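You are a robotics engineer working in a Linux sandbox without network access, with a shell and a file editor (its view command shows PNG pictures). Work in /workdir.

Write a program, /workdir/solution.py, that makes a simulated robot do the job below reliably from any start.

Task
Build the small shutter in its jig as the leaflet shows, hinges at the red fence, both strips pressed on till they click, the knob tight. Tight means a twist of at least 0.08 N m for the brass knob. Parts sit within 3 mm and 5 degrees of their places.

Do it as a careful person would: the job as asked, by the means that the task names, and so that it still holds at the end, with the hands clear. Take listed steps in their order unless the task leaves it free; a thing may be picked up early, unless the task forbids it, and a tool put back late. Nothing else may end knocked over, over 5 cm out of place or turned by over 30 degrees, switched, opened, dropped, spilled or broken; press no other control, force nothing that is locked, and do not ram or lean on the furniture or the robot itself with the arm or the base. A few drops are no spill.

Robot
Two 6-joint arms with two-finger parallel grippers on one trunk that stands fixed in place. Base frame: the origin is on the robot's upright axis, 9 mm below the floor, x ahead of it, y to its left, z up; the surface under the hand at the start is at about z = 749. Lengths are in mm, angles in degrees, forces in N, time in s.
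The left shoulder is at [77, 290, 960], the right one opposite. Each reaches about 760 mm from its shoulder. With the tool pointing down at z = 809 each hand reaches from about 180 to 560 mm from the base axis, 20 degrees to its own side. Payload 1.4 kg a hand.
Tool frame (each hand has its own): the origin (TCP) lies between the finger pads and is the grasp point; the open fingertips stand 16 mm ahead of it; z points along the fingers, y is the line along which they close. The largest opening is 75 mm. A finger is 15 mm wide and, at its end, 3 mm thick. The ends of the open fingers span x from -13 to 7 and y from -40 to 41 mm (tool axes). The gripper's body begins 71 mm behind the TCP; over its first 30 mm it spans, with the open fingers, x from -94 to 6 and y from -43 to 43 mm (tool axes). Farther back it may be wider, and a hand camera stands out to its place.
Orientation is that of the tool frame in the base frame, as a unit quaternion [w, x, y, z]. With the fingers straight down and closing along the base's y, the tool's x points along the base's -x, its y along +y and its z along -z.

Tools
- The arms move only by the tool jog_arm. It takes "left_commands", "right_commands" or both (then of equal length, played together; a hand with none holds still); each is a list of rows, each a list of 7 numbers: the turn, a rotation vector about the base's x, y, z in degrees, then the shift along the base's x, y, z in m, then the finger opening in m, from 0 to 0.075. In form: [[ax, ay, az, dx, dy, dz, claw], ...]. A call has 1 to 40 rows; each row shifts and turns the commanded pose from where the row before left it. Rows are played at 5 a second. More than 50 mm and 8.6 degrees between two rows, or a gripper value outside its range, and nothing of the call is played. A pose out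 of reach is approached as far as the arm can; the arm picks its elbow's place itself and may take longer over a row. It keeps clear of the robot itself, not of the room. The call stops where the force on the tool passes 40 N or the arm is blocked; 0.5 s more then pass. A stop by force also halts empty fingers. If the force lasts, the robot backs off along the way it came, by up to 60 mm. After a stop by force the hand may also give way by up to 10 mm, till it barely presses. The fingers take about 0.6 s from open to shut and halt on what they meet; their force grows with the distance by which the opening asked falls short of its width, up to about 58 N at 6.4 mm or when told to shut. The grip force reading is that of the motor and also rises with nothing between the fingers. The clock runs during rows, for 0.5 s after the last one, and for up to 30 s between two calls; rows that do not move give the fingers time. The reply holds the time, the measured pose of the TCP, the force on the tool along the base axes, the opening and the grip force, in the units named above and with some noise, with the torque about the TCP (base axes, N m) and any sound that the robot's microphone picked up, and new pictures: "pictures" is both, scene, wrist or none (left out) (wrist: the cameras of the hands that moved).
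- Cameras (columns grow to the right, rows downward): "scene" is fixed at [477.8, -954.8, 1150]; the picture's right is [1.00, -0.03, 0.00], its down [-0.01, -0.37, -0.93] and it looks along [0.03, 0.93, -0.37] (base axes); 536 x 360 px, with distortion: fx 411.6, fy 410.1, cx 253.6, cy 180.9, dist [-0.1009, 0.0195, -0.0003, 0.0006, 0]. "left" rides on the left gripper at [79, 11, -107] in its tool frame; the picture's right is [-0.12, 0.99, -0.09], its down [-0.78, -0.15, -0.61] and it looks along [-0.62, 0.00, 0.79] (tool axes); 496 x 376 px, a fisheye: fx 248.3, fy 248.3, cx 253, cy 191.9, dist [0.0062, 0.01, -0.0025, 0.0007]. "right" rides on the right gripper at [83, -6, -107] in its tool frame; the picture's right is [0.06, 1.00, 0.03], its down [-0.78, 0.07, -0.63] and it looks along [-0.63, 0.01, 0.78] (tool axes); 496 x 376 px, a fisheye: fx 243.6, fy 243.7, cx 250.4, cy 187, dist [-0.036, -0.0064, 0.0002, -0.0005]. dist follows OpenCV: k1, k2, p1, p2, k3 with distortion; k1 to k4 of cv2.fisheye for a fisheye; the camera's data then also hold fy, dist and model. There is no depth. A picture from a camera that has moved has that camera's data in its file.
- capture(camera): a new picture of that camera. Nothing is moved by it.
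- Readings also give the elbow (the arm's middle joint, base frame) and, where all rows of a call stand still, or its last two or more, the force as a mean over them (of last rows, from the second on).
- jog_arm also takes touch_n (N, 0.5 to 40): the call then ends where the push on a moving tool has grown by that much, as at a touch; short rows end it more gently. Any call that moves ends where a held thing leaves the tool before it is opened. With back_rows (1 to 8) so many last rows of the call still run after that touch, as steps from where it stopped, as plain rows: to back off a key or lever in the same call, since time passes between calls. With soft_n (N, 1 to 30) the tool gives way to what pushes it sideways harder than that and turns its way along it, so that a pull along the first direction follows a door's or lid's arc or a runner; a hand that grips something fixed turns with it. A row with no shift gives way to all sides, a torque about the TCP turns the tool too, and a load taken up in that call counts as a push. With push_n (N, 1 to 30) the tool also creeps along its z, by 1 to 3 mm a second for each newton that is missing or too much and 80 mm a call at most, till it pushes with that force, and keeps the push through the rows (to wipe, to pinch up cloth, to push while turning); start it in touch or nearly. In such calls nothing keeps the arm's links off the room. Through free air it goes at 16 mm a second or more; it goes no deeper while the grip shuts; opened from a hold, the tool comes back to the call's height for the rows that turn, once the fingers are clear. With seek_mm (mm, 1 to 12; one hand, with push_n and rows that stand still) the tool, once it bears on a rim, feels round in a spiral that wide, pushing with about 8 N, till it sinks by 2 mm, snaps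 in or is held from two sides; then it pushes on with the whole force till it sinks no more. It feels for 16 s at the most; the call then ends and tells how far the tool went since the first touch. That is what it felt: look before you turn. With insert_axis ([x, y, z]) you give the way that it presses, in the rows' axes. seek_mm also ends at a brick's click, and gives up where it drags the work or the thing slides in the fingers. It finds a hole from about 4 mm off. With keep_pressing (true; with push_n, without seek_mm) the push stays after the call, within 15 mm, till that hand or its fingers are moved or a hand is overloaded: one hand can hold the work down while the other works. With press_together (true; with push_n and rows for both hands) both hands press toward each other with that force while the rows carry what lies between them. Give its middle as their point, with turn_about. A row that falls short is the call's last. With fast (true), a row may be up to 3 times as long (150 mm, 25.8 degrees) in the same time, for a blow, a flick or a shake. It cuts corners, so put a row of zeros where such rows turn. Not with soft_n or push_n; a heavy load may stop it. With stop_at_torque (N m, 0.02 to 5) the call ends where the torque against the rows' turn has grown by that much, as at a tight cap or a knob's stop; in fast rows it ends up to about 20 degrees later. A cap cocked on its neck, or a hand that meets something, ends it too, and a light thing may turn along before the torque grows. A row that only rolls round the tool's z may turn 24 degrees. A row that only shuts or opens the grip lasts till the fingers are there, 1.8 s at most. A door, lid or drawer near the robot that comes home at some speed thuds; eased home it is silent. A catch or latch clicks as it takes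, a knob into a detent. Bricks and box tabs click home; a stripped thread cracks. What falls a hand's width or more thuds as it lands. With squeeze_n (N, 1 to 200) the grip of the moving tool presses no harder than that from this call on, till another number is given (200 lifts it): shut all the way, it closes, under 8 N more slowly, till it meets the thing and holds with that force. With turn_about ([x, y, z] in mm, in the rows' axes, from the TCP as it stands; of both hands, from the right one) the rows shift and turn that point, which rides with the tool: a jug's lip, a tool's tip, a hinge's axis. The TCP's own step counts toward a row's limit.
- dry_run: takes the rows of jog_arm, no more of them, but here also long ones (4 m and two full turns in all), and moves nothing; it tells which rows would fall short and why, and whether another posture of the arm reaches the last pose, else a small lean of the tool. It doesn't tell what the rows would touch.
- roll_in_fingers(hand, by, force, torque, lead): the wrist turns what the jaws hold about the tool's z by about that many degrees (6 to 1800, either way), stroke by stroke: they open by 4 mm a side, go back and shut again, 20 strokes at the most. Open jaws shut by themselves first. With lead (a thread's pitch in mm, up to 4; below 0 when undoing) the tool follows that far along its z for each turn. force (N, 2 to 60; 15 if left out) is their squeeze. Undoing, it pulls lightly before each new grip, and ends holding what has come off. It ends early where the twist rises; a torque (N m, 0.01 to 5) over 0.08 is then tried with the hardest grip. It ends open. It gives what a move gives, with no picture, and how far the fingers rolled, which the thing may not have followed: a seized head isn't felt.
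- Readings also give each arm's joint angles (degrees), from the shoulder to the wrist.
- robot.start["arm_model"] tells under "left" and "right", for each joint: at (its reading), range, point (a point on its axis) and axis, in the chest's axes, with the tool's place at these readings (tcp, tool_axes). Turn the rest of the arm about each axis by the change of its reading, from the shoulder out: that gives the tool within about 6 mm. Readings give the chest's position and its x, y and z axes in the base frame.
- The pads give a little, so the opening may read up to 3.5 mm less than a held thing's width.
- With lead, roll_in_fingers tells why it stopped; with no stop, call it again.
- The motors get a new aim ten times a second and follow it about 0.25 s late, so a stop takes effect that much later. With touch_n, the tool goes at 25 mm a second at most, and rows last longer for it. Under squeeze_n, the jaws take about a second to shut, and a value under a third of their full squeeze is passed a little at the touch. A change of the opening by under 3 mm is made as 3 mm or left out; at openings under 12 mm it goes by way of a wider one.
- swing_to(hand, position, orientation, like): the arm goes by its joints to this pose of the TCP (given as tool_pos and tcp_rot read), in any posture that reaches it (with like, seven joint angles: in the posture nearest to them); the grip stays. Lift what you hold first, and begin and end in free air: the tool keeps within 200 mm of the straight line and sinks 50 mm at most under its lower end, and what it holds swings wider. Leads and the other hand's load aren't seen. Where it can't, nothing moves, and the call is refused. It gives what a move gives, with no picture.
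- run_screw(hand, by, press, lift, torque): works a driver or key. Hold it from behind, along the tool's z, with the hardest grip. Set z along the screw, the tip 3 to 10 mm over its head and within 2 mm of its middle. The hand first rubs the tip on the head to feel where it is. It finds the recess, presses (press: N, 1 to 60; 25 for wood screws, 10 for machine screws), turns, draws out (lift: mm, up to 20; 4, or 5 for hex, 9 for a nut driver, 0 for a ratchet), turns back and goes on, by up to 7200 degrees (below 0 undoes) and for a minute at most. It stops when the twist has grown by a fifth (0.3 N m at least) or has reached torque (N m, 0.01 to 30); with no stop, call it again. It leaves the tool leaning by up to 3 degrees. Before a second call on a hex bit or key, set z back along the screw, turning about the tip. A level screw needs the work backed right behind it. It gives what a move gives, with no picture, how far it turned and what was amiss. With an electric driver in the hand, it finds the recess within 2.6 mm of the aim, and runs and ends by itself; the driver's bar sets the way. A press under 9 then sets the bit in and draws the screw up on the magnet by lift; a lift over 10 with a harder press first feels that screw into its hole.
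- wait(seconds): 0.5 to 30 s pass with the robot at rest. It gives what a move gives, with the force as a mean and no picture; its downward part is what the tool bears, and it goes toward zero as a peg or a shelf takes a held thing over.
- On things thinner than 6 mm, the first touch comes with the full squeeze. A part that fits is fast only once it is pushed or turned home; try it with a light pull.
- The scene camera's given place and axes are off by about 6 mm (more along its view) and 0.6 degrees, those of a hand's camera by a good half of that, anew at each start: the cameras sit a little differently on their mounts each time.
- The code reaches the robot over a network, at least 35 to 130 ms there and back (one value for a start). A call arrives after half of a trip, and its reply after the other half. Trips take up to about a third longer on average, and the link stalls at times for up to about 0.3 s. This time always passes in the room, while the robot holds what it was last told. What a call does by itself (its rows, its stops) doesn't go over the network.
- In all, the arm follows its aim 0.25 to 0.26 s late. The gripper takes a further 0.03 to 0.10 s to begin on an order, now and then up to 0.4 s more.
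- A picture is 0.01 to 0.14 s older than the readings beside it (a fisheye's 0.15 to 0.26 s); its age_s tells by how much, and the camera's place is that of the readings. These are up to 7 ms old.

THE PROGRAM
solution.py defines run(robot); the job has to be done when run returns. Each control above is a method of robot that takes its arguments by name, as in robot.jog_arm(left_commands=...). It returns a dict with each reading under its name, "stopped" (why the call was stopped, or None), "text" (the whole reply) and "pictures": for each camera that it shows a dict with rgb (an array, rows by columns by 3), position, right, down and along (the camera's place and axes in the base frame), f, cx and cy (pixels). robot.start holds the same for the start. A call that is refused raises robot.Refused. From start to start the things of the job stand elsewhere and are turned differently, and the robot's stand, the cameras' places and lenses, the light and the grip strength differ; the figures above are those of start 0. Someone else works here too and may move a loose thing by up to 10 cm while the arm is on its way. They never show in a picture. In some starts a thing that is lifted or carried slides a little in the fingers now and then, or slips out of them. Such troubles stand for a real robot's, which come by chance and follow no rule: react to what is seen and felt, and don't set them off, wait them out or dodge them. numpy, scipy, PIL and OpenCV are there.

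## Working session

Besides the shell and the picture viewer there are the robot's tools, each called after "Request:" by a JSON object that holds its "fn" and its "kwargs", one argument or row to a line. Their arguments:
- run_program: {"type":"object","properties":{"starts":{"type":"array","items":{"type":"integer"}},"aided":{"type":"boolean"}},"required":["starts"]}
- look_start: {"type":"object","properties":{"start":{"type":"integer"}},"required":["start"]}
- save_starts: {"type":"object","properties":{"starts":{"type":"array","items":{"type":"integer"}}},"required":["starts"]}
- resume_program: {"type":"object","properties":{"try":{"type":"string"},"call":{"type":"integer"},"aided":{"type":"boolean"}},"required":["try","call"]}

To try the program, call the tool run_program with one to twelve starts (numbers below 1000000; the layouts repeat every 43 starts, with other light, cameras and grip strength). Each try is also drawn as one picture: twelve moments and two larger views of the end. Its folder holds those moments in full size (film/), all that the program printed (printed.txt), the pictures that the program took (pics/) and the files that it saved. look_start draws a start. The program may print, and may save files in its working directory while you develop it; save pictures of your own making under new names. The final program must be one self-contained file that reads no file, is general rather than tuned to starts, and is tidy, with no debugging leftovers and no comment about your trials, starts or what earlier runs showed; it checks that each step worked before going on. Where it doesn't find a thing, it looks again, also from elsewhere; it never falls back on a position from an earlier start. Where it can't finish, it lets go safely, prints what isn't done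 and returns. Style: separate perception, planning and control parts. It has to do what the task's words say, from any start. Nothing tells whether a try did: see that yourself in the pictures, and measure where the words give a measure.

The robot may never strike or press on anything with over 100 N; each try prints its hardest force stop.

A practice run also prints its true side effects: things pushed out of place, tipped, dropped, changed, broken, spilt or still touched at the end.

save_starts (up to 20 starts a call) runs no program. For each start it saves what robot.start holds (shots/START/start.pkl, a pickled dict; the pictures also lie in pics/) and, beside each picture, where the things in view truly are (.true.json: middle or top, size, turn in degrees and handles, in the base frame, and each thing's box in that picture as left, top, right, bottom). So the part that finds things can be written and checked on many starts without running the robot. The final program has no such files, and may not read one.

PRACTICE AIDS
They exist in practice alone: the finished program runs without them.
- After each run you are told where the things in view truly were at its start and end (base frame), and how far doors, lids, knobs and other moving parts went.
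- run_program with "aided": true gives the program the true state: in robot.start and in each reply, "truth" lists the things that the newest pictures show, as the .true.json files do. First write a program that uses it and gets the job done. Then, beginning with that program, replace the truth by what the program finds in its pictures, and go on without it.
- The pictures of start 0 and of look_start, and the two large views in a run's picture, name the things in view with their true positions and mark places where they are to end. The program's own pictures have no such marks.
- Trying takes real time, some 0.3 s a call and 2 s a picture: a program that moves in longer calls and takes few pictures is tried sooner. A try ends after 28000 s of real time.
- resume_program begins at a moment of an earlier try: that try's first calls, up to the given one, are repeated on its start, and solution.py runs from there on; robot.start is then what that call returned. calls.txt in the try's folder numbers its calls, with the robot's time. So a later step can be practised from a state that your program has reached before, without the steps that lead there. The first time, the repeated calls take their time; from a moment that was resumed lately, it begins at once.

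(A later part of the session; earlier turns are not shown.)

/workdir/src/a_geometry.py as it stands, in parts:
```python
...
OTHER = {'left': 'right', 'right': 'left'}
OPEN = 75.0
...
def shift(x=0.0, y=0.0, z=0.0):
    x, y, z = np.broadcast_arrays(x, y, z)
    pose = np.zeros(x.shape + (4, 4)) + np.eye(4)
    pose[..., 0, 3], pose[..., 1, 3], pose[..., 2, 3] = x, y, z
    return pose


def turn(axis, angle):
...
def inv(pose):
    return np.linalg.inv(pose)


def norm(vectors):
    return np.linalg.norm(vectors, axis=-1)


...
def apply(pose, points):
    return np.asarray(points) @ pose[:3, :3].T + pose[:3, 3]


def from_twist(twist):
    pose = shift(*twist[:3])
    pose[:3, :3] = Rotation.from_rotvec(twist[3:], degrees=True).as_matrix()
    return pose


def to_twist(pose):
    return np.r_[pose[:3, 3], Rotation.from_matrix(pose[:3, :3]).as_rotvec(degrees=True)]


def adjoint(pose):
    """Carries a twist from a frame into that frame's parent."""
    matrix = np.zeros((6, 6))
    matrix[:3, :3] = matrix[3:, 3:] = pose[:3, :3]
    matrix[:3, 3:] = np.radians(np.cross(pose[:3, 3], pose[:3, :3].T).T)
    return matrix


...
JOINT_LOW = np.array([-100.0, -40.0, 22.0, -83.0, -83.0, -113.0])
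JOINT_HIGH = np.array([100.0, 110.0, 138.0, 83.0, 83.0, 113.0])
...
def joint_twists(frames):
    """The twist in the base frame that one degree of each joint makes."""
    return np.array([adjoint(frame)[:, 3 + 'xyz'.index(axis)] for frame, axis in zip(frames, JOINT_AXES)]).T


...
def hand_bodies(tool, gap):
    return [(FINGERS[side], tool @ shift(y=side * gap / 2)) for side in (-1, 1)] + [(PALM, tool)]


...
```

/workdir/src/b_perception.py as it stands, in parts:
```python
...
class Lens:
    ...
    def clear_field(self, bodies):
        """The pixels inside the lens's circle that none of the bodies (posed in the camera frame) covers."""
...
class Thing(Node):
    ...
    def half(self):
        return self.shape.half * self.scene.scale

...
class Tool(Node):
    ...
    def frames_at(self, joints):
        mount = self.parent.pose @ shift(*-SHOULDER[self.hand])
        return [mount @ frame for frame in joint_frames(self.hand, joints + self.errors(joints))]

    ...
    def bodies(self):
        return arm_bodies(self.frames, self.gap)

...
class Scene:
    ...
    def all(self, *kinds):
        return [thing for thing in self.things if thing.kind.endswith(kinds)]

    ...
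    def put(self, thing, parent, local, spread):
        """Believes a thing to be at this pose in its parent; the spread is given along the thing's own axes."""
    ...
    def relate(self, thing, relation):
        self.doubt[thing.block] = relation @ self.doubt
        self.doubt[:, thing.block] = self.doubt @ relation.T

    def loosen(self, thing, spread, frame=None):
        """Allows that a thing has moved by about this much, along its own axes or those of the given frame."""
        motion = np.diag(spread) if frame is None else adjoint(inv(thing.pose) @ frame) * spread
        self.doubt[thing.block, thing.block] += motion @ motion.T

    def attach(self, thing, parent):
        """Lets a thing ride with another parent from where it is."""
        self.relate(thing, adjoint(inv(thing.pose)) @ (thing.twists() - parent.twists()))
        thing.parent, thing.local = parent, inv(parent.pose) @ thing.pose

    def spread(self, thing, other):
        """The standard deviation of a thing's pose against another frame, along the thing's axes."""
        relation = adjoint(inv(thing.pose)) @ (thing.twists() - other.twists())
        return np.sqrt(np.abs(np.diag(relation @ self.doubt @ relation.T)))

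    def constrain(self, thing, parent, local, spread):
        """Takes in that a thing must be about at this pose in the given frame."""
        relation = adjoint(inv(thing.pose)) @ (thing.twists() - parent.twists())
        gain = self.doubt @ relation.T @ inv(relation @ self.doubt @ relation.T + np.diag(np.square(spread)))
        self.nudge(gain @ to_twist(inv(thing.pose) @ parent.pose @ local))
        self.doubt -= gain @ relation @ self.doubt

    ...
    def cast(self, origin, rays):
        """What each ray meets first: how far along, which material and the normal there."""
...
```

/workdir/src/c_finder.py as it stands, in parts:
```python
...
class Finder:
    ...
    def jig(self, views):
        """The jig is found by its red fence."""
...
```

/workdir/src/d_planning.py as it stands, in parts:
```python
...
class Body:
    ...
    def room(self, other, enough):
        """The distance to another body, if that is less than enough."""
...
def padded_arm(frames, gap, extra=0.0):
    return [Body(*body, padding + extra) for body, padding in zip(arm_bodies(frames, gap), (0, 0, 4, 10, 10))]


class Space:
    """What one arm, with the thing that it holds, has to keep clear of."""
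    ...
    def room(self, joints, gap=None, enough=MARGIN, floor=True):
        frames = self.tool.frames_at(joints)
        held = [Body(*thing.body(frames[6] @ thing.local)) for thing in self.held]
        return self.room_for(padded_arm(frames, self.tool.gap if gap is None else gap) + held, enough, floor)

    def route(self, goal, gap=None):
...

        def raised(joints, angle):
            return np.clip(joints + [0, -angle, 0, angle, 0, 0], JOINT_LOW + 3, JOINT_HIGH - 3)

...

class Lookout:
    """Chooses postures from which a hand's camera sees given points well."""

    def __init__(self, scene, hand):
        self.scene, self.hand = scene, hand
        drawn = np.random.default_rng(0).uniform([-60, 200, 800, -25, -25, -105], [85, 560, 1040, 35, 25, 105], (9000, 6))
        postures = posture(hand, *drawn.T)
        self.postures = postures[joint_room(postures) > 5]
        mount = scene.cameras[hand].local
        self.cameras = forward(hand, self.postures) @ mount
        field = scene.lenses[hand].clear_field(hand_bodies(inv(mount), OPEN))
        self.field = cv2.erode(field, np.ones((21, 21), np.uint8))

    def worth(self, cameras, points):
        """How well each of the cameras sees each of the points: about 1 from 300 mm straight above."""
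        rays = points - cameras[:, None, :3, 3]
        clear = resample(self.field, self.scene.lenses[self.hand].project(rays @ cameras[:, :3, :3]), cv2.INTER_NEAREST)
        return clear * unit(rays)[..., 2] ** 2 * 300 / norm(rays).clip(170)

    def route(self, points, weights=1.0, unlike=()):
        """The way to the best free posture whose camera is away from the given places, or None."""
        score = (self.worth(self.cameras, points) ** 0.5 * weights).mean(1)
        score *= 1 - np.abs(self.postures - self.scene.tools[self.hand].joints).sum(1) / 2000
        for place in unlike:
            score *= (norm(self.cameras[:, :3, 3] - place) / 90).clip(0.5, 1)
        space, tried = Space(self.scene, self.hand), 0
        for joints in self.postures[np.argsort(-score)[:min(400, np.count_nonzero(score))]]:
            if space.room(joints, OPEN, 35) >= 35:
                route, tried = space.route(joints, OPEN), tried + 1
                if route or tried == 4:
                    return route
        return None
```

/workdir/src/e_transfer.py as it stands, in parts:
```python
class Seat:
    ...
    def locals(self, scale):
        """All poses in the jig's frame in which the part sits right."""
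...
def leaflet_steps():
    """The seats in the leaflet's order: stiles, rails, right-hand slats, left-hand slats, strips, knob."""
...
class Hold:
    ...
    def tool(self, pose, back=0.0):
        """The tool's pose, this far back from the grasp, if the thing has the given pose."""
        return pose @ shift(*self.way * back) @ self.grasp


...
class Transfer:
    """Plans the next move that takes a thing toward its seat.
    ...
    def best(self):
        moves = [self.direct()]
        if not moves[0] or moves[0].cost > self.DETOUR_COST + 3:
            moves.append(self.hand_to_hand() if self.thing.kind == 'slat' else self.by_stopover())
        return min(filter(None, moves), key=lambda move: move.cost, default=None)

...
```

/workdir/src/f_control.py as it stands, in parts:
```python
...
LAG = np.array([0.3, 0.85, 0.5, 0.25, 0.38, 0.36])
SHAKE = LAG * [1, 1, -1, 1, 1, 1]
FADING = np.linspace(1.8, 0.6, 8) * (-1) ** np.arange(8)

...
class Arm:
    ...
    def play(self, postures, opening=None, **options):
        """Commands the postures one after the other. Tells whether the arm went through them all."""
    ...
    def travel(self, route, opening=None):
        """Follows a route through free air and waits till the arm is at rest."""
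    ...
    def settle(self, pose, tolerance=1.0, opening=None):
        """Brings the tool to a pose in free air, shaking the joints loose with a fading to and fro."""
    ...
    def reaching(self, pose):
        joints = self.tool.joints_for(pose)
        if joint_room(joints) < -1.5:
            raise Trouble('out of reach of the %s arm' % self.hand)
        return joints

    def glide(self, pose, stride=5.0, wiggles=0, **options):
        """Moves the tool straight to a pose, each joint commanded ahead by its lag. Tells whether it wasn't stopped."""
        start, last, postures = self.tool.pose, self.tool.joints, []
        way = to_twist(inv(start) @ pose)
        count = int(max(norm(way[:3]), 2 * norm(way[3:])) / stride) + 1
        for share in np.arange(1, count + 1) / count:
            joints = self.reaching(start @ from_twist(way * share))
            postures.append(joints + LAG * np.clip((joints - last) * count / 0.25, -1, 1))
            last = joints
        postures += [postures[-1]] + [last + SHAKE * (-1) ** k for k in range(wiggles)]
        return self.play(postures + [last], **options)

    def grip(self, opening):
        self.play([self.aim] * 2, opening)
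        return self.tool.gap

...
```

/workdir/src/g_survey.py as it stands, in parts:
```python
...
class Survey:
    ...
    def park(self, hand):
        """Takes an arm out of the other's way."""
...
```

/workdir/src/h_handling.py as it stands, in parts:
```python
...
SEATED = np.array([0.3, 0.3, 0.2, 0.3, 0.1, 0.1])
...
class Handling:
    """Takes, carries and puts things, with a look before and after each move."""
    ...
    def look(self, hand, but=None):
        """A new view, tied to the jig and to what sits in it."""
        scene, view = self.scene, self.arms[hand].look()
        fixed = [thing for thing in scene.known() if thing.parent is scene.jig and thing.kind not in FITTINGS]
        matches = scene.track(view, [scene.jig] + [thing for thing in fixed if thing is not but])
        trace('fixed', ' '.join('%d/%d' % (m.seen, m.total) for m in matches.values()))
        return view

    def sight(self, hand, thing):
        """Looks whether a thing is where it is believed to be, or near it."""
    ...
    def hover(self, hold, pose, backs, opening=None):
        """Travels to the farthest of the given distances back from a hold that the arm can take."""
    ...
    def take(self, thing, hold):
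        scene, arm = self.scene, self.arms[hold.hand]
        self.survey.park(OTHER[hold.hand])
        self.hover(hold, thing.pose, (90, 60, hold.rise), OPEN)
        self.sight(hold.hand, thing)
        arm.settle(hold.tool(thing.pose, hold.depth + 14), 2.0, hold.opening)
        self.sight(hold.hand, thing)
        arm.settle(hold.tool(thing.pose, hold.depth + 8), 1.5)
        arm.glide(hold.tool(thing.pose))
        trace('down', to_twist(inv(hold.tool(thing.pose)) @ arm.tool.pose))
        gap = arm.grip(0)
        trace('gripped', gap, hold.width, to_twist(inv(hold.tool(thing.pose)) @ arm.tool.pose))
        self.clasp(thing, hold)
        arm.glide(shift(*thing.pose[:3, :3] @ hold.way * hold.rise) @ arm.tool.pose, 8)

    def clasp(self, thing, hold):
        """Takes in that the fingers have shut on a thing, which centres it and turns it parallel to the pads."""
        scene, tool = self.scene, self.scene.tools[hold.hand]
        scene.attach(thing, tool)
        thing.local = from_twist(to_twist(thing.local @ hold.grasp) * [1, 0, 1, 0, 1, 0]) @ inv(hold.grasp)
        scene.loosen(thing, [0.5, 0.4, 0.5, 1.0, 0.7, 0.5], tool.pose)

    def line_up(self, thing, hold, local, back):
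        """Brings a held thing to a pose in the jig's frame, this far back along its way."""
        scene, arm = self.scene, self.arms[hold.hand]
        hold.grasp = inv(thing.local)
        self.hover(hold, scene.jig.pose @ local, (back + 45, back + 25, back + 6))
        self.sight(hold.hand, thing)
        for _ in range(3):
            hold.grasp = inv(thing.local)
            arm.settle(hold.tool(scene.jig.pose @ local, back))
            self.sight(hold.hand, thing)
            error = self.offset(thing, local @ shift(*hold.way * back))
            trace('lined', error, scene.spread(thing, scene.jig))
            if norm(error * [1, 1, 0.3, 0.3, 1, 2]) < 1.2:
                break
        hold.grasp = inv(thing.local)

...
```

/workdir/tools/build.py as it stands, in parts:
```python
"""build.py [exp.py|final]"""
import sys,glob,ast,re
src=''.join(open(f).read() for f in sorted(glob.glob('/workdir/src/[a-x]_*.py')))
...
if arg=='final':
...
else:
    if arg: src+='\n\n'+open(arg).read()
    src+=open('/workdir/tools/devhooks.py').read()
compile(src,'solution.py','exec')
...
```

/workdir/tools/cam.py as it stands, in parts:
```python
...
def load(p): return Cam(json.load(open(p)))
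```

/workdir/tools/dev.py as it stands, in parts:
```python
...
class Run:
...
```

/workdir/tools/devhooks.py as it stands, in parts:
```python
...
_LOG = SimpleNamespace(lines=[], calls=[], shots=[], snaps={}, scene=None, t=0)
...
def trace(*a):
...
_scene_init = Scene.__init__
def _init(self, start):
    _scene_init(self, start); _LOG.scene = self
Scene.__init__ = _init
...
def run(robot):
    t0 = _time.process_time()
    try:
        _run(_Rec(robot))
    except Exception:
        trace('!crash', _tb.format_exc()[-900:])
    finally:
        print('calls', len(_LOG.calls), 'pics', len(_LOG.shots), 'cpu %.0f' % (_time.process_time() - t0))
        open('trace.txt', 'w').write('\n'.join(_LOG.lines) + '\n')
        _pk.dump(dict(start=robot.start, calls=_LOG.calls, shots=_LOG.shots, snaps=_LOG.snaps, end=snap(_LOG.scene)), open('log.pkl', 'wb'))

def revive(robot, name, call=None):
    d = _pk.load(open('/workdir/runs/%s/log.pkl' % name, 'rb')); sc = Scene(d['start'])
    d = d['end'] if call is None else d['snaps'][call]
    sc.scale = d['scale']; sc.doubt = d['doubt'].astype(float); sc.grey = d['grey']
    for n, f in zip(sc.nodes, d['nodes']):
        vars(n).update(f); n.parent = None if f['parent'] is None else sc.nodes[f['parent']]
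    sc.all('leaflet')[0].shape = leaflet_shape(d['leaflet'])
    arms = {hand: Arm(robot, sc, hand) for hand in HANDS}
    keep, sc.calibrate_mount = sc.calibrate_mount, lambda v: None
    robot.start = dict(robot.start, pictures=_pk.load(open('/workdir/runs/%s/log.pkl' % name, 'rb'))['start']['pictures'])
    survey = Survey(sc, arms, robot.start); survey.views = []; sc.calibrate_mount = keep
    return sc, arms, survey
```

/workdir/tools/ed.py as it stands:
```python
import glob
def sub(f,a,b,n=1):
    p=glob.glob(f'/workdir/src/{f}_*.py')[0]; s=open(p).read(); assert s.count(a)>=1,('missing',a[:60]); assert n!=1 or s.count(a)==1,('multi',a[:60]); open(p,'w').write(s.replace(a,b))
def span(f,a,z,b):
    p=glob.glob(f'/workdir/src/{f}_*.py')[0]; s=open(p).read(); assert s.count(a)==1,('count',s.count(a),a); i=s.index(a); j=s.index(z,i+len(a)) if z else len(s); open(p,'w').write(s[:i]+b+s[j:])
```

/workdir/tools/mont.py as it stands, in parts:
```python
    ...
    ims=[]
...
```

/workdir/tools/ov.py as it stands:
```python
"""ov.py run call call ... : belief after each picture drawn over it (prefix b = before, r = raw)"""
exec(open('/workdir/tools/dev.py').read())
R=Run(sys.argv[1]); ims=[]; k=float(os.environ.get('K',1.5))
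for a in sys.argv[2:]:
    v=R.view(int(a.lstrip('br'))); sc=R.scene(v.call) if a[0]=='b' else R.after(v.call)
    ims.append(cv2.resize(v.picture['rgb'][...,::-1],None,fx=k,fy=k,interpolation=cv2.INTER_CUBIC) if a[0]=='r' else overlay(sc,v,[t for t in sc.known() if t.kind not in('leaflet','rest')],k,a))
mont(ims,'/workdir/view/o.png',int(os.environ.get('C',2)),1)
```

```bash
cd /workdir; python3 - <<'EOF'
import sys; sys.path.insert(0,'tools')
from ed import *
sub('f',"FADING = np","STIFFNESS = np.radians([80, 80, 80, 11, 11, 11])\nFADING = np")
span('f',"    def glide(","    def grip(",'''    def glide(self, *poses, stride=3.0):
        """Moves the tool straight through the poses, its joints kept loose and commanded ahead of their lag."""
        postures, last = [], self.tool.joints
        for start, pose in zip((self.tool.pose, *poses), poses):
            way, goal = to_twist(inv(start) @ pose), self.reaching(pose)
            count = int(max(norm(way[:3]), 2 * norm(way[3:])) / stride) + 2
            ahead, last = LAG * np.clip((goal - last) / 0.25, -1, 1), goal
            postures += [self.reaching(start @ from_twist(way * share)) + 0.5 * ahead
                         for share in np.sin(np.linspace(0, np.pi / 2, count + 1)[1:]) ** 2]
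        postures += [last + 0.3 * ahead] * 2
        return self.play([joints + 0.7 * SHAKE * (-1) ** k for k, joints in enumerate(postures)] + [last])

    def push(self, force, point, rows=6):
        """Leans on a point that the hand or its load touches with a force in N, and lets up again."""
        rest = self.tool.joints
        rates = (adjoint(shift(*-point)) @ joint_twists(self.tool.frames))[:3]
        strain = np.degrees(rates.T @ force) / 1000 / STIFFNESS
        rising = np.linspace(0, 1, int(norm(force) / 4) + 2)[1:]
        self.play([rest + strain * share for share in rising] + [rest + strain + SHAKE * (-1) ** k for k in range(rows)]
                  + [rest + strain] * 2)
        trace('pushed', force, self.reply[self.hand + '_mean force'], self.tool.joints - rest)
        self.play(list(np.linspace(self.aim, self.tool.joints, len(rising) + 1)[1:]))

''')
span('d',"    def route(self, points",None,'''    def route(self, points, weights=1.0, unlike=(), others=()):
        """The way to the best free posture, or None.

        Its camera is away from the places in unlike, and it leaves room for the other arm's postures in others.
        """
        worth = self.worth(self.cameras, points) ** 0.5 * weights
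        worth *= 1 - np.abs(self.postures - self.scene.tools[self.hand].joints).sum(1, keepdims=True) / 2000
        for place in unlike:
            worth *= (norm(self.cameras[:, None, :3, 3] - place) / 90).clip(0.5, 1)
        space, other = Space(self.scene, self.hand), self.scene.tools[OTHER[self.hand]]
        for joints in others:
            space.bodies += padded_arm(other.frames_at(joints), other.gap, 20)
        free = []
        for k in np.argsort(-worth.sum(1))[:min(1500, np.count_nonzero(worth.sum(1)))]:
            if len(free) < 25 and space.room(self.postures[k], OPEN, 35) >= 35:
                eye = self.cameras[k, :3, 3]
                for shape, pose in other.bodies():
                    hidden, along = shape.cast(apply(inv(pose), eye), (points - eye) @ pose[:3, :3])[:2]
                    worth[k, hidden[along < 1]] = 0
                free.append(k)
        routes = (space.route(self.postures[k], OPEN) for k in sorted(free, key=lambda k: -worth[k].sum())[:4])
        return next(filter(None, routes), None)
''')
span('h',"    def line_up(",None,'''    def post_watcher(self, hand, thing, poses, postures):
        """Brings a hand to where it sees a thing at the poses, past the other arm in the given postures."""
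        spine = np.outer(np.linspace(-1, 1, 7), [thing.half[0] + 8, 0, 0])
        points = np.vstack([apply(pose, spine) for pose in poses])
        route = self.survey.lookouts[hand].route(points, others=postures)
        if route:
            self.arms[hand].travel(route, OPEN)
        return [hand] if route else []

    def line_up(self, thing, hold, local, eyes):
        """Brings a held thing to a pose in the jig's frame."""
        scene, arm = self.scene, self.arms[hold.hand]
        for _ in range(3):
            arm.settle(scene.jig.pose @ local @ inv(thing.local), 1.3)
            for hand in eyes:
                self.sight(hand, thing)
            error = self.offset(thing, local)
            trace('lined', error, scene.spread(thing, scene.jig))
            if norm(error * [1, 1, 0.3, 0.3, 1, 2]) < 1.5:
                break

    def offset(self, thing, local):
        return to_twist(inv(self.scene.jig.pose @ local) @ thing.pose)

    def let_go(self, thing, hold):
        arm = self.arms[hold.hand]
        arm.grip(hold.opening)
        arm.glide(shift(*thing.pose[:3, :3] @ hold.way * (hold.depth + 14)) @ arm.tool.pose, stride=8)

    def pass_on(self, thing, giving, taking):
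        scene, giver, taker = self.scene, self.arms[giving.hand], self.arms[taking.hand]
        giving.grasp = inv(thing.local)
        self.hover(giving, giving.pose, [0])
        giver.settle(giving.tool(giving.pose), 5)
        self.hover(taking, thing.pose, [45], taking.opening)
        taker.settle(taking.tool(thing.pose, 30), 3)
        giver.look(); taker.look()
        taker.glide(taking.tool(thing.pose), stride=5)
        trace('taken', taker.grip(0), to_twist(inv(taking.tool(thing.pose)) @ taker.tool.pose))
        self.let_go(thing, giving)
        self.clasp(thing, taking)
        scene.loosen(thing, [2, 0, 2, 0, 1.5, 0], taker.tool.pose)
        self.survey.park(giving.hand)

    def insert(self, thing, hold, seat, lean=0, last=0):
        scene, arm = self.scene, self.arms[hold.hand]
        options = seat.locals(scene.scale)
        alike = inv(options[0]) @ min(options, key=lambda local: norm(to_twist(inv(hold.pose) @ scene.jig.pose @ local)))
        scene.relabel(thing, inv(alike))
        local, hold.way, hold.grasp = options[0], np.array([0, 0, 1]), inv(thing.local)
        path = [local @ shift(z=seat.depth + 8), local]
        if thing.kind == 'slat':
            path = [local @ shift(x, 0, z - 11.5) @ turn('x', -lean) @ shift(z=11.5) @ turn('y', pitch)
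                    for x, z, pitch in ((-3.5, 43, 5), (-3.5, 29, 5), (4.5, 28, 5), (4.5, max(19, last), 2), (0, last, 0))]
        self.hover(hold, scene.jig.pose @ path[0], (25, 12, 0))
        postures = [arm.reaching(hold.tool(scene.jig.pose @ path[-1]))]
        eyes = self.post_watcher(OTHER[hold.hand], thing, [thing.pose, scene.jig.pose @ local], postures) + [hold.hand]
        for hand in eyes:
            self.sight(hand, thing)
        self.line_up(thing, hold, path[0], eyes)
        arm.glide(*[scene.jig.pose @ step @ inv(thing.local) for step in path[1:]])
        trace('!inserted', self.offset(thing, local), arm.reply[hold.hand + '_contact_force'], arm.tool.gap)
        if not last:
            arm.push(-4 * (scene.jig.pose @ local)[:3, 2], thing.pose[:3, 3])
            trace('!pushed', self.offset(thing, local))
        scene.attach(thing, scene.jig)
        self.let_go(thing, hold)
        scene.put(thing, scene.jig, local, [1, 1, 2, 1, 1, 0.5])
        for hand in eyes:
            self.sight(hand, thing)
        trace('!seated', seat.name, self.offset(thing, local))
        scene.constrain(thing, scene.jig, local, SEATED)
        seat.thing = thing
        self.survey.park(OTHER[hold.hand])
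''')
sub('h',"arm.tool.pose, 8)\n\n    def clasp","arm.tool.pose, stride=8)\n\n    def clasp")
sub('b',"    def spread(self, thing, other):",'''    def relabel(self, thing, symmetry):
        """Describes a thing by another of its frames that look alike."""
        self.relate(thing, adjoint(inv(symmetry)) @ np.eye(len(self.doubt))[thing.block])
        thing.local = thing.local @ symmetry

    def spread(self, thing, other):''')
EOF
cat > exp/d.py <<'EOF'
def run(robot):
    scene, arms, survey = revive(robot, '012_start16', 123); H = Handling(scene, arms, survey)
    for seat, (lean, last) in zip(leaflet_steps()[4:12], [(0, 0), (0, 0), (0, 17), (0, 23), (8, 17), (14, 21), (20, 22), (28, 22)]):
        t = min([t for t in scene.all('slat') if t.parent is not scene.jig], key=lambda t: t.pose[1, 3])
        keep = seat.nominal; seat.nominal = keep @ shift(z=last - 11.5) @ turn('x', -lean) @ shift(z=11.5 - last)
        m = Transfer(scene, t, seat).best(); seat.nominal = keep
        H.take(t, m.take)
        if m.passing: H.pass_on(t, *m.passing)
        H.insert(t, m.put, seat, lean, last)
EOF
sed -i "s/d = d\['end'\] if call is None else d\['snaps'\]\[call\]/d = d['end'] if call is None else d['snaps'][call] if 'snaps' in d else [x for x in d['shots'] if x[0] > call][0][2]/; s/    keep, sc.calibrate_mount/    arms['left'].take(robot.start)\n    for a in arms.values(): a.aim = a.tool.joints; a.opening = 0 if any(t.parent is a.tool for t in sc.things) else a.tool.gap\n    keep, sc.calibrate_mount/" tools/devhooks.py
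python3 tools/build.py exp/d.py
```

```text
1904 lines
```

Request:
{"fn": "resume_program", "kwargs": {
  "try": "012_start16",
  "call": 122,
  "aided": true
}}

```text
start 16: the program ran to its end; ended at 292 s after 19 calls; force stops 0; side effects: shutter slat7 is still touched; picture: runs/015_start16/film.png
truly, at the start (base frame, mm): hinged stile middle [435.0, -230.0, 755.0], turned -164.0 degrees; studded stile middle [393.0, -153.0, 760.0], turned -160.0 degrees; cross rail middle [395.0, 381.0, 745.0], turned 19.0 degrees; cross rail middle [556.0, 395.0, 745.0], turned -54.0 degrees; louver slat middle [238.0, 495.0, 757.0], turned -81.0 degrees; louver slat middle [243.0, 466.0, 757.0], turned -81.0 degrees; louver slat middle [247.0, 438.0, 757.0], turned -81.0 degrees; louver slat middle [252.0, 409.0, 757.0], turned -81.0 degrees; louver slat middle [256.0, 381.0, 757.0], turned -81.0 degrees; louver slat middle [261.0, 352.0, 757.0], turned -81.0 degrees; louver slat middle [266.0, 323.0, 757.0], turned -81.0 degrees; louver slat middle [270.0, 295.0, 757.0], turned -81.0 degrees; two-hole strip middle [542.0, -365.0, 755.0], turned -160.0 degrees; three-hole strip middle [514.0, -296.0, 755.0], turned -154.0 degrees; brass knob middle [472.0, 175.0, 750.0], turned 121.0 degrees; slat rack middle [254.0, 395.0, 746.0], turned -81.0 degrees
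truly, at the end (base frame, mm): hinged stile middle [443.0, 78.0, 764.0], turned -76.0 degrees; studded stile middle [288.0, 41.0, 769.0], turned -77.0 degrees; cross rail middle [333.0, 189.0, 768.0], turned 104.0 degrees; cross rail middle [395.0, -70.0, 768.0], turned -77.0 degrees; louver slat middle [237.0, 496.0, 757.0], turned -81.0 degrees; louver slat middle [242.0, 468.0, 757.0], turned -81.0 degrees; louver slat middle [247.0, 439.0, 757.0], turned -81.0 degrees; louver slat middle [251.0, 410.0, 757.0], turned -81.0 degrees; louver slat middle [256.0, 382.0, 757.0], turned -81.0 degrees; louver slat middle [261.0, 353.0, 757.0], turned -81.0 degrees; louver slat middle [265.0, 325.0, 757.0], turned -81.0 degrees; louver slat middle [435.0, -89.0, 953.0], turned -179.0 degrees; two-hole strip middle [542.0, -365.0, 755.0], turned -160.0 degrees; three-hole strip middle [514.0, -296.0, 755.0], turned -154.0 degrees; brass knob middle [472.0, 175.0, 750.0], turned 121.0 degrees; shutter leaflet middle [677.0, 51.0, 870.0], turned -73.0 degrees
19|292 !crash Traceback (most recent call last):
  File "solution.py", line 1882, in run
    _run(_Rec(robot))
    ~~~~^^^^^^^^^^^^^
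  File "solution.py", line 1838, in run
    if m.passing: H.pass_on(t, *m.passing)
                  ~~~~~~~~~^^^^^^^^^^^^^^^
  File "solution.py", line 1797, in pass_on
    self.survey.park(giving.hand)
    ~~~~~~~~~~~~~~~~^^^^^^^^^^^^^
  File "solution.py", line 1612, in park
    arm.travel(space.route(joints))
    ~~~~~~~~~~^^^^^^^^^^^^^^^^^^^^^
  File "solution.py", line 1516, in travel
    raise Trouble('no free way for the %s arm' % self.hand)
<run_path>.Trouble: no free way for the left arm

calls 19 pics 4 cpu 2
```

```bash
cd /workdir; grep -v 'crash\|^ ' runs/015_start16/trace.txt | cut -c1-200 | tail -9; rm view/o.png; K=1.3 python3 tools/ov.py 015_start16 13 15 ; python3 tools/mont.py view/o.png view/o.png $(ls runs/015_start16/film/* | tail -4 | head -1) -s 1 -c 2; ls runs/015_start16/film
```

```text
5|255 settle left 0.94 [ 0.06  0.15 -0.11 -0.03 -0.14 -0.13]
6|258 down [ 0.66 -0.24 -1.08  0.07  0.08  0.04]
7|259 gripped 3.60 4.80 [ 0.65 -0.17 -1.09  0.07  0.08  0.03]
10|272 settle left 2.56 [ 0.09 -0.1   0.   -0.46  0.12  0.02]
12|282 settle right 3.27 [ 0.09 -0.8   0.2   0.29  0.28  0.26]
13|284 settle right 1.61 [ 0.07 -0.27  0.2   0.69  0.21 -0.44]
17|288 taken 4.00 [-0.2  -0.66 -0.51 -0.03 -0.24  0.77]
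<run_path>.Trouble: no free way for the left arm

00_0s.png
01_21s.png
02_42s.png
03_65s.png
04_82s.png
05_98s.png
06_126s.png
07_149s.png
08_179s.png
09_215s.png
10_255s.png
11_292s.pngTraceback (most recent call last):
  File "/workdir/tools/ov.py", line 5, in <module>
    v=R.view(int(a.lstrip('br'))); sc=R.scene(v.call) if a[0]=='b' else R.after(v.call)
                                                                        ~~~~~~~^^^^^^^^
  File "<string>", line 54, in after
  File "/workdir/src/b_perception.py", line 200, in __init__
    picture = start['pictures'][hand]
              ~~~~~~~~~~~~~~~~~^^^^^^
KeyError: 'left'
[ WARN:0@0.009] global loadsave.cpp:275 findDecoder imread_('view/o.png'): can't open/read file: check file path/integrity
Traceback (most recent call last):
  File "/workdir/tools/mont.py", line 19, in <module>
    a=a.parse_args(); mont(a.paths,a.out,a.c,a.s,a.crop)
                      ~~~~^^^^^^^^^^^^^^^^^^^^^^^^^^^^^^
  File "/workdir/tools/mont.py", line 7, in mont
    im=cv2.resize(im,None,fx=scale,fy=scale,interpolation=cv2.INTER_CUBIC)
cv2.error: OpenCV(4.12.0) /io/opencv/modules/imgproc/src/resize.cpp:4208: error: (-215:Assertion failed) !ssize.empty() in function 'resize'
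```

View /workdir/view/o.png

```text
The path /workdir/view/o.png does not exist. Please provide a valid path.
```

```bash
cd /workdir; python3 - <<'EOF'
p='/workdir/tools/devhooks.py'; s=open(p).read()
s=s.replace("_scene_init(self, start); _LOG.scene = self","_scene_init(self, start); _LOG.scene = self; _LOG.start = start").replace("dict(start=robot.start, calls","dict(start=_LOG.start, calls")
open(p,'w').write(s)
import pickle
d=pickle.load(open('runs/015_start16/log.pkl','rb')); d['start']=pickle.load(open('runs/012_start16/log.pkl','rb'))['start']; pickle.dump(d,open('runs/015_start16/log.pkl','wb'))
exec(open('/workdir/tools/dev.py').read())
sc=Run('015_start16').scene(); S=Space(sc,'left'); print(sc.tools['left'].joints,sc.tools['right'].joints,S.room(sc.tools['left'].joints))
EOF
K=1.3 python3 tools/ov.py 015_start16 13 15 && python3 tools/mont.py view/p.png runs/015_start16/film/11_292s.png -s 1.3 && python3 -c "
import cv2,numpy as np
a=cv2.imread('/workdir/view/o.png');b=cv2.imread('/workdir/view/p.png');b=cv2.resize(b,(b.shape[1]*a.shape[0]//b.shape[0],a.shape[0]));cv2.imwrite('/workdir/view/o.png',np.hstack([a,b]))"
```

```text
[-27.77  25.5  132.34 -69.71  60.57  50.71] [  2.24  24.69 129.3  -33.5  -70.2   94.  ] 10.236656
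```

View /workdir/view/o.png

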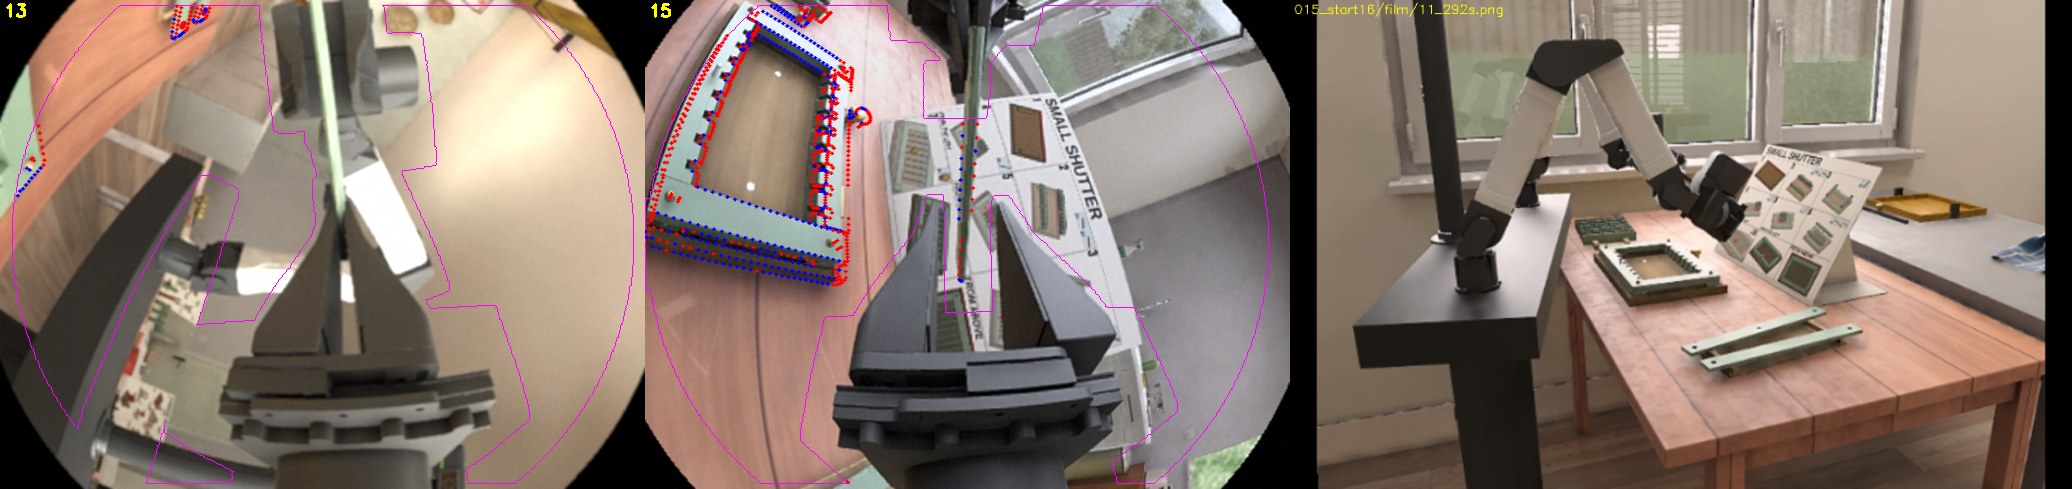

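```bash
cd /workdir; python3 - <<'EOF'
import sys; sys.path.insert(0,'tools')
from ed import *
span('d',"        def raised(joints","class Lookout",'''        def withdrawn(joints, up, out=0):
            change = [out if self.hand == 'left' else -out, -up, 0, up, 0, 0]
            return np.clip(joints + change, JOINT_LOW + 3, JOINT_HIGH - 3)

        def tucked(joints):
            return np.r_[joints[0], 15, 82, 72, 0, joints[5]]

        middle = (start + goal) / 2
        for detour in ([], [withdrawn(middle, 6)], [withdrawn(middle, 14)], [withdrawn(start, 7), withdrawn(goal, 7)],
                       [withdrawn(start, 3, 15), withdrawn(goal, 3, 15)], [tucked(middle)], [tucked(start), tucked(goal)]):
            stops = [start, *detour, goal]
            if all(map(free, stops, stops[1:])):
                return stops[1:]
        random, trees = np.random.default_rng(0), ([[start]], [[goal]])
        for k in range(300):
            tree, other = trees[k % 2], trees[1 - k % 2]
            branch = tree[random.integers(len(tree))]
            stop = withdrawn(random.normal(0.8 * branch[-1] + 0.2 * tucked(branch[-1]), [14, 8, 8, 12, 12, 20]), 0)
            if free(branch[-1], stop):
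                tree.append(branch + [stop])
                nearest = min(other, key=lambda twig: norm(twig[-1] - stop))
                if free(stop, nearest[-1]):
                    return (tree[-1] + nearest[::-1])[::-1 if k % 2 else 1][1:]
        return None


''')
sub('h',"    def let_go(self, thing, hold):","    def let_go(self, thing, hold, clear=14):")
sub('h',"(hold.depth + 14)) @ arm.tool.pose, stride=8)","(hold.depth + clear)) @ arm.tool.pose, stride=8)")
sub('h',"self.let_go(thing, giving)","self.let_go(thing, giving, 30)")
sub('h',"        giver.look(); taker.look()\n","")
EOF
python3 tools/build.py exp/d.py
```

```text
1912 lines
```

Request:
{"fn": "resume_program", "kwargs": {
  "try": "012_start16",
  "call": 122,
  "aided": true
}}

```text
start 16: the program ran to its end; ended at 338 s after 37 calls; force stops 0; side effects: shutter slat7 is still touched; picture: runs/016_start16/film.png
truly, at the start (base frame, mm): hinged stile middle [435.0, -230.0, 755.0], turned -164.0 degrees; studded stile middle [393.0, -153.0, 760.0], turned -160.0 degrees; cross rail middle [395.0, 381.0, 745.0], turned 19.0 degrees; cross rail middle [556.0, 395.0, 745.0], turned -54.0 degrees; louver slat middle [238.0, 495.0, 757.0], turned -81.0 degrees; louver slat middle [243.0, 466.0, 757.0], turned -81.0 degrees; louver slat middle [247.0, 438.0, 757.0], turned -81.0 degrees; louver slat middle [252.0, 409.0, 757.0], turned -81.0 degrees; louver slat middle [256.0, 381.0, 757.0], turned -81.0 degrees; louver slat middle [261.0, 352.0, 757.0], turned -81.0 degrees; louver slat middle [266.0, 323.0, 757.0], turned -81.0 degrees; louver slat middle [270.0, 295.0, 757.0], turned -81.0 degrees; two-hole strip middle [542.0, -365.0, 755.0], turned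 -160.0 degrees; three-hole strip middle [514.0, -296.0, 755.0], turned -154.0 degrees; brass knob middle [472.0, 175.0, 750.0], turned 121.0 degrees; slat rack middle [254.0, 395.0, 746.0], turned -81.0 degrees
truly, at the end (base frame, mm): hinged stile middle [443.0, 78.0, 764.0], turned -76.0 degrees; studded stile middle [288.0, 41.0, 769.0], turned -77.0 degrees; cross rail middle [333.0, 189.0, 768.0], turned 104.0 degrees; cross rail middle [395.0, -70.0, 768.0], turned -77.0 degrees; louver slat middle [237.0, 496.0, 757.0], turned -81.0 degrees; louver slat middle [242.0, 468.0, 757.0], turned -81.0 degrees; louver slat middle [247.0, 439.0, 757.0], turned -81.0 degrees; louver slat middle [251.0, 411.0, 757.0], turned -81.0 degrees; louver slat middle [256.0, 382.0, 757.0], turned -81.0 degrees; louver slat middle [261.0, 354.0, 757.0], turned -81.0 degrees; louver slat middle [265.0, 325.0, 757.0], turned -81.0 degrees; louver slat middle [410.0, -74.0, 839.0], turned -75.0 degrees; two-hole strip middle [542.0, -365.0, 755.0], turned -160.0 degrees; three-hole strip middle [514.0, -296.0, 755.0], turned -154.0 degrees; brass knob middle [472.0, 175.0, 750.0], turned 121.0 degrees; shutter leaflet middle [677.0, 51.0, 870.0], turned -73.0 degrees
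37|338 !crash Traceback (most recent call last):
  File "solution.py", line 1890, in run
    _run(_Rec(robot))
    ~~~~^^^^^^^^^^^^^
  File "solution.py", line 1847, in run
    H.insert(t, m.put, seat, lean, last)
    ~~~~~~~~^^^^^^^^^^^^^^^^^^^^^^^^^^^^
  File "solution.py", line 1823, in insert
    arm.glide(*[scene.jig.pose @ step @ inv(thing.local) for step in path[1:]])
    ~~~~~~~~~^^^^^^^^^^^^^^^^^^^^^^^^^^^^^^^^^^^^^^^^^^^^^^^^^^^^^^^^^^^^^^^^^^
  File "solution.py", line 1559, in glide
    way, goal = to_twist(inv(start) @ pose), self.reaching(pose)
                                             ~~~~~~~~~~~~~^^^^^^
  File "solution.py", line 1552, in reaching
    raise Trouble('out of reach of the %s arm' % self.hand)
<run_path>.Trouble: out of reach of the right arm

calls 37 pics 10 cpu 4
```

```bash
cd /workdir; grep -v 'crash\|^ \|settle' runs/016_start16/trace.txt | cut -c1-200 | tail -30; rm view/o.png; K=1.3 C=3 python3 tools/ov.py 016_start16 $(grep fixed runs/016_start16/trace.txt | cut -d'|' -f1 | sed -n '3s/^/b/p;3s/b//p;4,7p')
```

```text
15|288 taken 4.00 [-0.   -0.73 -1.06 -0.18  0.07  0.64]
22|314 fixed 51/137 63/100 131/169 42/60 50/55
22|314 sight slat 1 [23.    0.   21.    2.17] [ 0. -0.  0.  0.  0. -0.]
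22|314 sight slat 7 [23.    0.04 20.    0.45] [-1.26 -0.35  0.44  0.    0.   -0.  ]
23|314 fixed 67/127 161/223 148/181 69/82 69/91
23|314 sight slat 1 [29.   20.97  2.    1.  ] [-0.19  6.65  1.32  1.86  0.36  0.06]
23|314 sight slat 7 [28.   26.36  3.    2.  ] [-0.18  8.12 -1.69  5.84 -0.03 -0.01]
26|320 fixed 62/166 56/86 139/170 47/51 50/56
26|320 sight slat 1 [18.   16.97  7.    1.37] [ 0.67  0.25 -0.69  1.15 -4.71 -0.65]
26|320 sight slat 7 [19.   17.97  6.    2.06] [-1.53 -1.94 -3.32 -1.02 -4.89 -0.3 ]
27|320 fixed 61/131 148/207 156/178 65/68 63/86
27|320 sight slat 1 [26.   23.98  2.    2.  ] [ 0.09 -0.1  -0.14 -0.14 -0.21  0.33]
27|320 sight slat 7 [26.  23.1  2.   2. ] [ 0.1  -0.11 -1.18 -0.24 -2.01  0.37]
27|320 lined [-0.07  0.01 -0.73  0.9  -4.64 -0.3 ] [0.53 0.63 1.31 2.76 0.86 0.22]
30|326 fixed 74/183 57/87 138/170 48/52 50/56
30|326 sight slat 1 [19.    8.52  5.    2.81] [-0.03 -0.21 -0.25 -0.65 -0.35 -0.03]
30|326 sight slat 7 [19.   17.68  7.    3.74] [ 0.46 -4.18 -5.15 -3.87 -5.46  0.76]
31|326 fixed 65/136 138/192 150/173 66/70 65/87
31|326 sight slat 1 [27.   24.92  5.    4.81] [-7.41  4.91  5.83  4.76  1.98 -0.7 ]
31|326 sight slat 7 [27.   24.96  5.    4.82] [-8.04  4.78  3.62  3.7   3.06 -0.76]
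31|326 lined [-8.15  0.36 -1.9   0.39 -3.6   0.45] [0.51 0.73 1.19 2.45 0.92 0.22]
36|338 fixed 74/185 58/88 140/170 47/52 49/54
36|338 sight slat 1 [19.    8.15  5.    3.34] [ 0.09 -0.   -0.49 -0.28 -0.52 -0.01]
36|338 sight slat 7 [19.   17.43  6.    2.09] [ 0.36 -2.77 -4.92 -2.19 -5.97  0.91]
37|338 fixed 59/124 140/194 183/217 65/70 66/85
37|338 sight slat 1 [28.   25.97  4.    4.  ] [-2.37  2.07  2.51  1.89  1.48 -0.87]
37|338 sight slat 7 [29. 27.  4.  4.] [-2.69  1.84  0.76  1.07  3.69 -0.96]
37|338 lined [-4.64 -0.97 -2.13  0.55 -3.79 -0.3 ] [0.59 0.61 1.14 2.17 0.95 0.22]
<run_path>.Trouble: out of reach of the right arm
```

View /workdir/view/o.png

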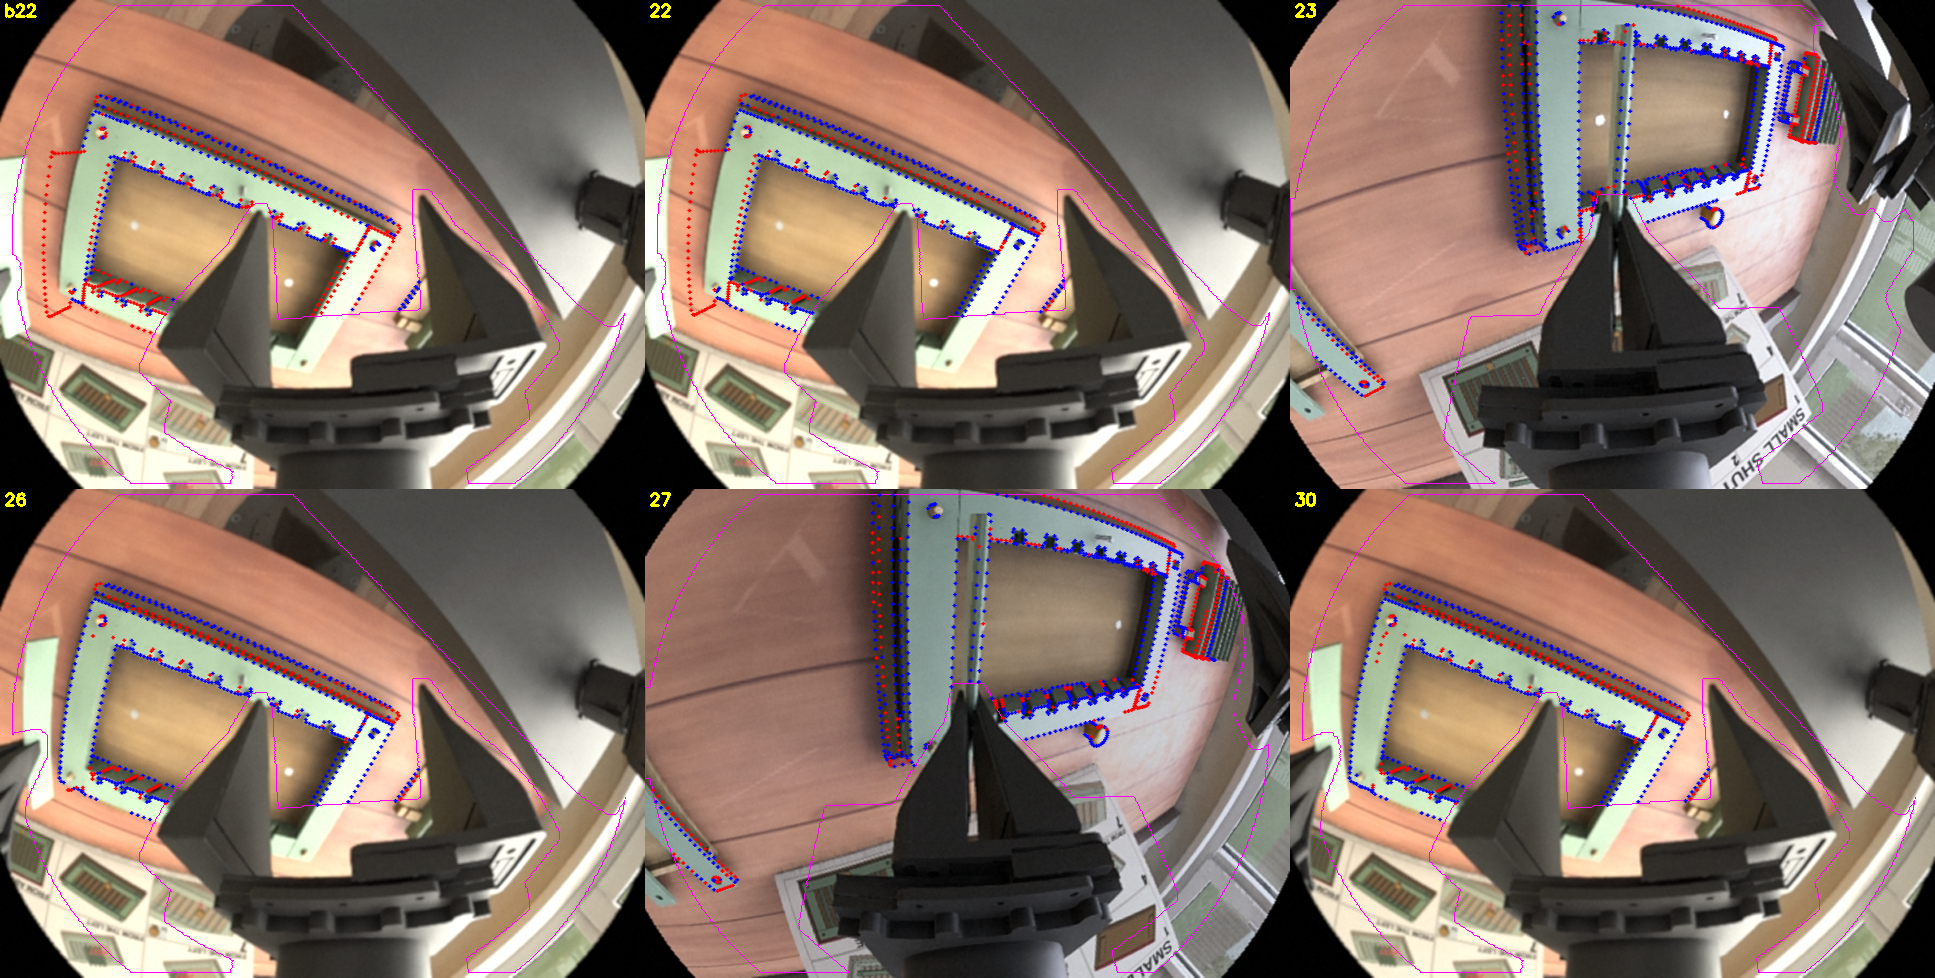

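```bash
cd /workdir; python3 - <<'EOF'
import sys; sys.path.insert(0,'tools')
from ed import *
sub('h',"""        self.let_go(thing, giving, 30)
        self.clasp(thing, taking)
""","""        self.clasp(thing, taking)
        self.let_go(thing, giving, 30)
""")
span('d',"        field = scene.lenses","    def worth",'''        field = scene.lenses[hand].clear_field(hand_bodies(inv(mount), OPEN))
        self.field = ((cv2.distanceTransform(field, cv2.DIST_L2, 3) - 6) / 30).clip(0, 1)

''')
EOF
python3 tools/build.py exp/d.py
```

```text
1912 lines
```

Request:
{"fn": "resume_program", "kwargs": {
  "try": "012_start16",
  "call": 122,
  "aided": true
}}

```text
start 16: the program ran to its end; ended at 337 s after 34 calls; force stops 0; side effects: shutter slat7 is still touched; picture: runs/017_start16/film.png
truly, at the start (base frame, mm): hinged stile middle [435.0, -230.0, 755.0], turned -164.0 degrees; studded stile middle [393.0, -153.0, 760.0], turned -160.0 degrees; cross rail middle [395.0, 381.0, 745.0], turned 19.0 degrees; cross rail middle [556.0, 395.0, 745.0], turned -54.0 degrees; louver slat middle [238.0, 495.0, 757.0], turned -81.0 degrees; louver slat middle [243.0, 466.0, 757.0], turned -81.0 degrees; louver slat middle [247.0, 438.0, 757.0], turned -81.0 degrees; louver slat middle [252.0, 409.0, 757.0], turned -81.0 degrees; louver slat middle [256.0, 381.0, 757.0], turned -81.0 degrees; louver slat middle [261.0, 352.0, 757.0], turned -81.0 degrees; louver slat middle [266.0, 323.0, 757.0], turned -81.0 degrees; louver slat middle [270.0, 295.0, 757.0], turned -81.0 degrees; two-hole strip middle [542.0, -365.0, 755.0], turned -160.0 degrees; three-hole strip middle [514.0, -296.0, 755.0], turned -154.0 degrees; brass knob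 middle [472.0, 175.0, 750.0], turned 121.0 degrees; slat rack middle [254.0, 395.0, 746.0], turned -81.0 degrees
truly, at the end (base frame, mm): hinged stile middle [444.0, 78.0, 764.0], turned -76.0 degrees; studded stile middle [288.0, 41.0, 769.0], turned -77.0 degrees; cross rail middle [333.0, 189.0, 768.0], turned 104.0 degrees; cross rail middle [395.0, -70.0, 768.0], turned -76.0 degrees; louver slat middle [238.0, 496.0, 757.0], turned -81.0 degrees; louver slat middle [242.0, 467.0, 757.0], turned -81.0 degrees; louver slat middle [247.0, 440.0, 757.0], turned -81.0 degrees; louver slat middle [252.0, 410.0, 757.0], turned -81.0 degrees; louver slat middle [256.0, 382.0, 757.0], turned -81.0 degrees; louver slat middle [261.0, 354.0, 757.0], turned -81.0 degrees; louver slat middle [265.0, 325.0, 757.0], turned -81.0 degrees; louver slat middle [387.0, -33.0, 763.0], turned -76.0 degrees; two-hole strip middle [542.0, -365.0, 755.0], turned -160.0 degrees; three-hole strip middle [514.0, -296.0, 755.0], turned -154.0 degrees; brass knob middle [472.0, 175.0, 750.0], turned 121.0 degrees; shutter leaflet middle [677.0, 51.0, 870.0], turned -73.0 degrees
33|334 !inserted [ 0.22  0.22 -0.2   0.1  -0.19 -0.15] [-0.5, 0.6, 0.7] 3.60
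34|337 !crash Traceback (most recent call last):
  File "solution.py", line 1890, in run
    _run(_Rec(robot))
    ~~~~^^^^^^^^^^^^^
  File "solution.py", line 1847, in run
    H.insert(t, m.put, seat, lean, last)
    ~~~~~~~~^^^^^^^^^^^^^^^^^^^^^^^^^^^^
  File "solution.py", line 1826, in insert
    arm.push(-4 * (scene.jig.pose @ local)[:3, 2], thing.pose[:3, 3])
    ~~~~~~~~^^^^^^^^^^^^^^^^^^^^^^^^^^^^^^^^^^^^^^^^^^^^^^^^^^^^^^^^^
  File "solution.py", line 1575, in push
    trace('pushed', force, self.reply[self.hand + '_mean force'], self.tool.joints - rest)
                           ~~~~~~~~~~^^^^^^^^^^^^^^^^^^^^^^^^^^^
KeyError: 'right_mean force'

calls 34 pics 8 cpu 4
```

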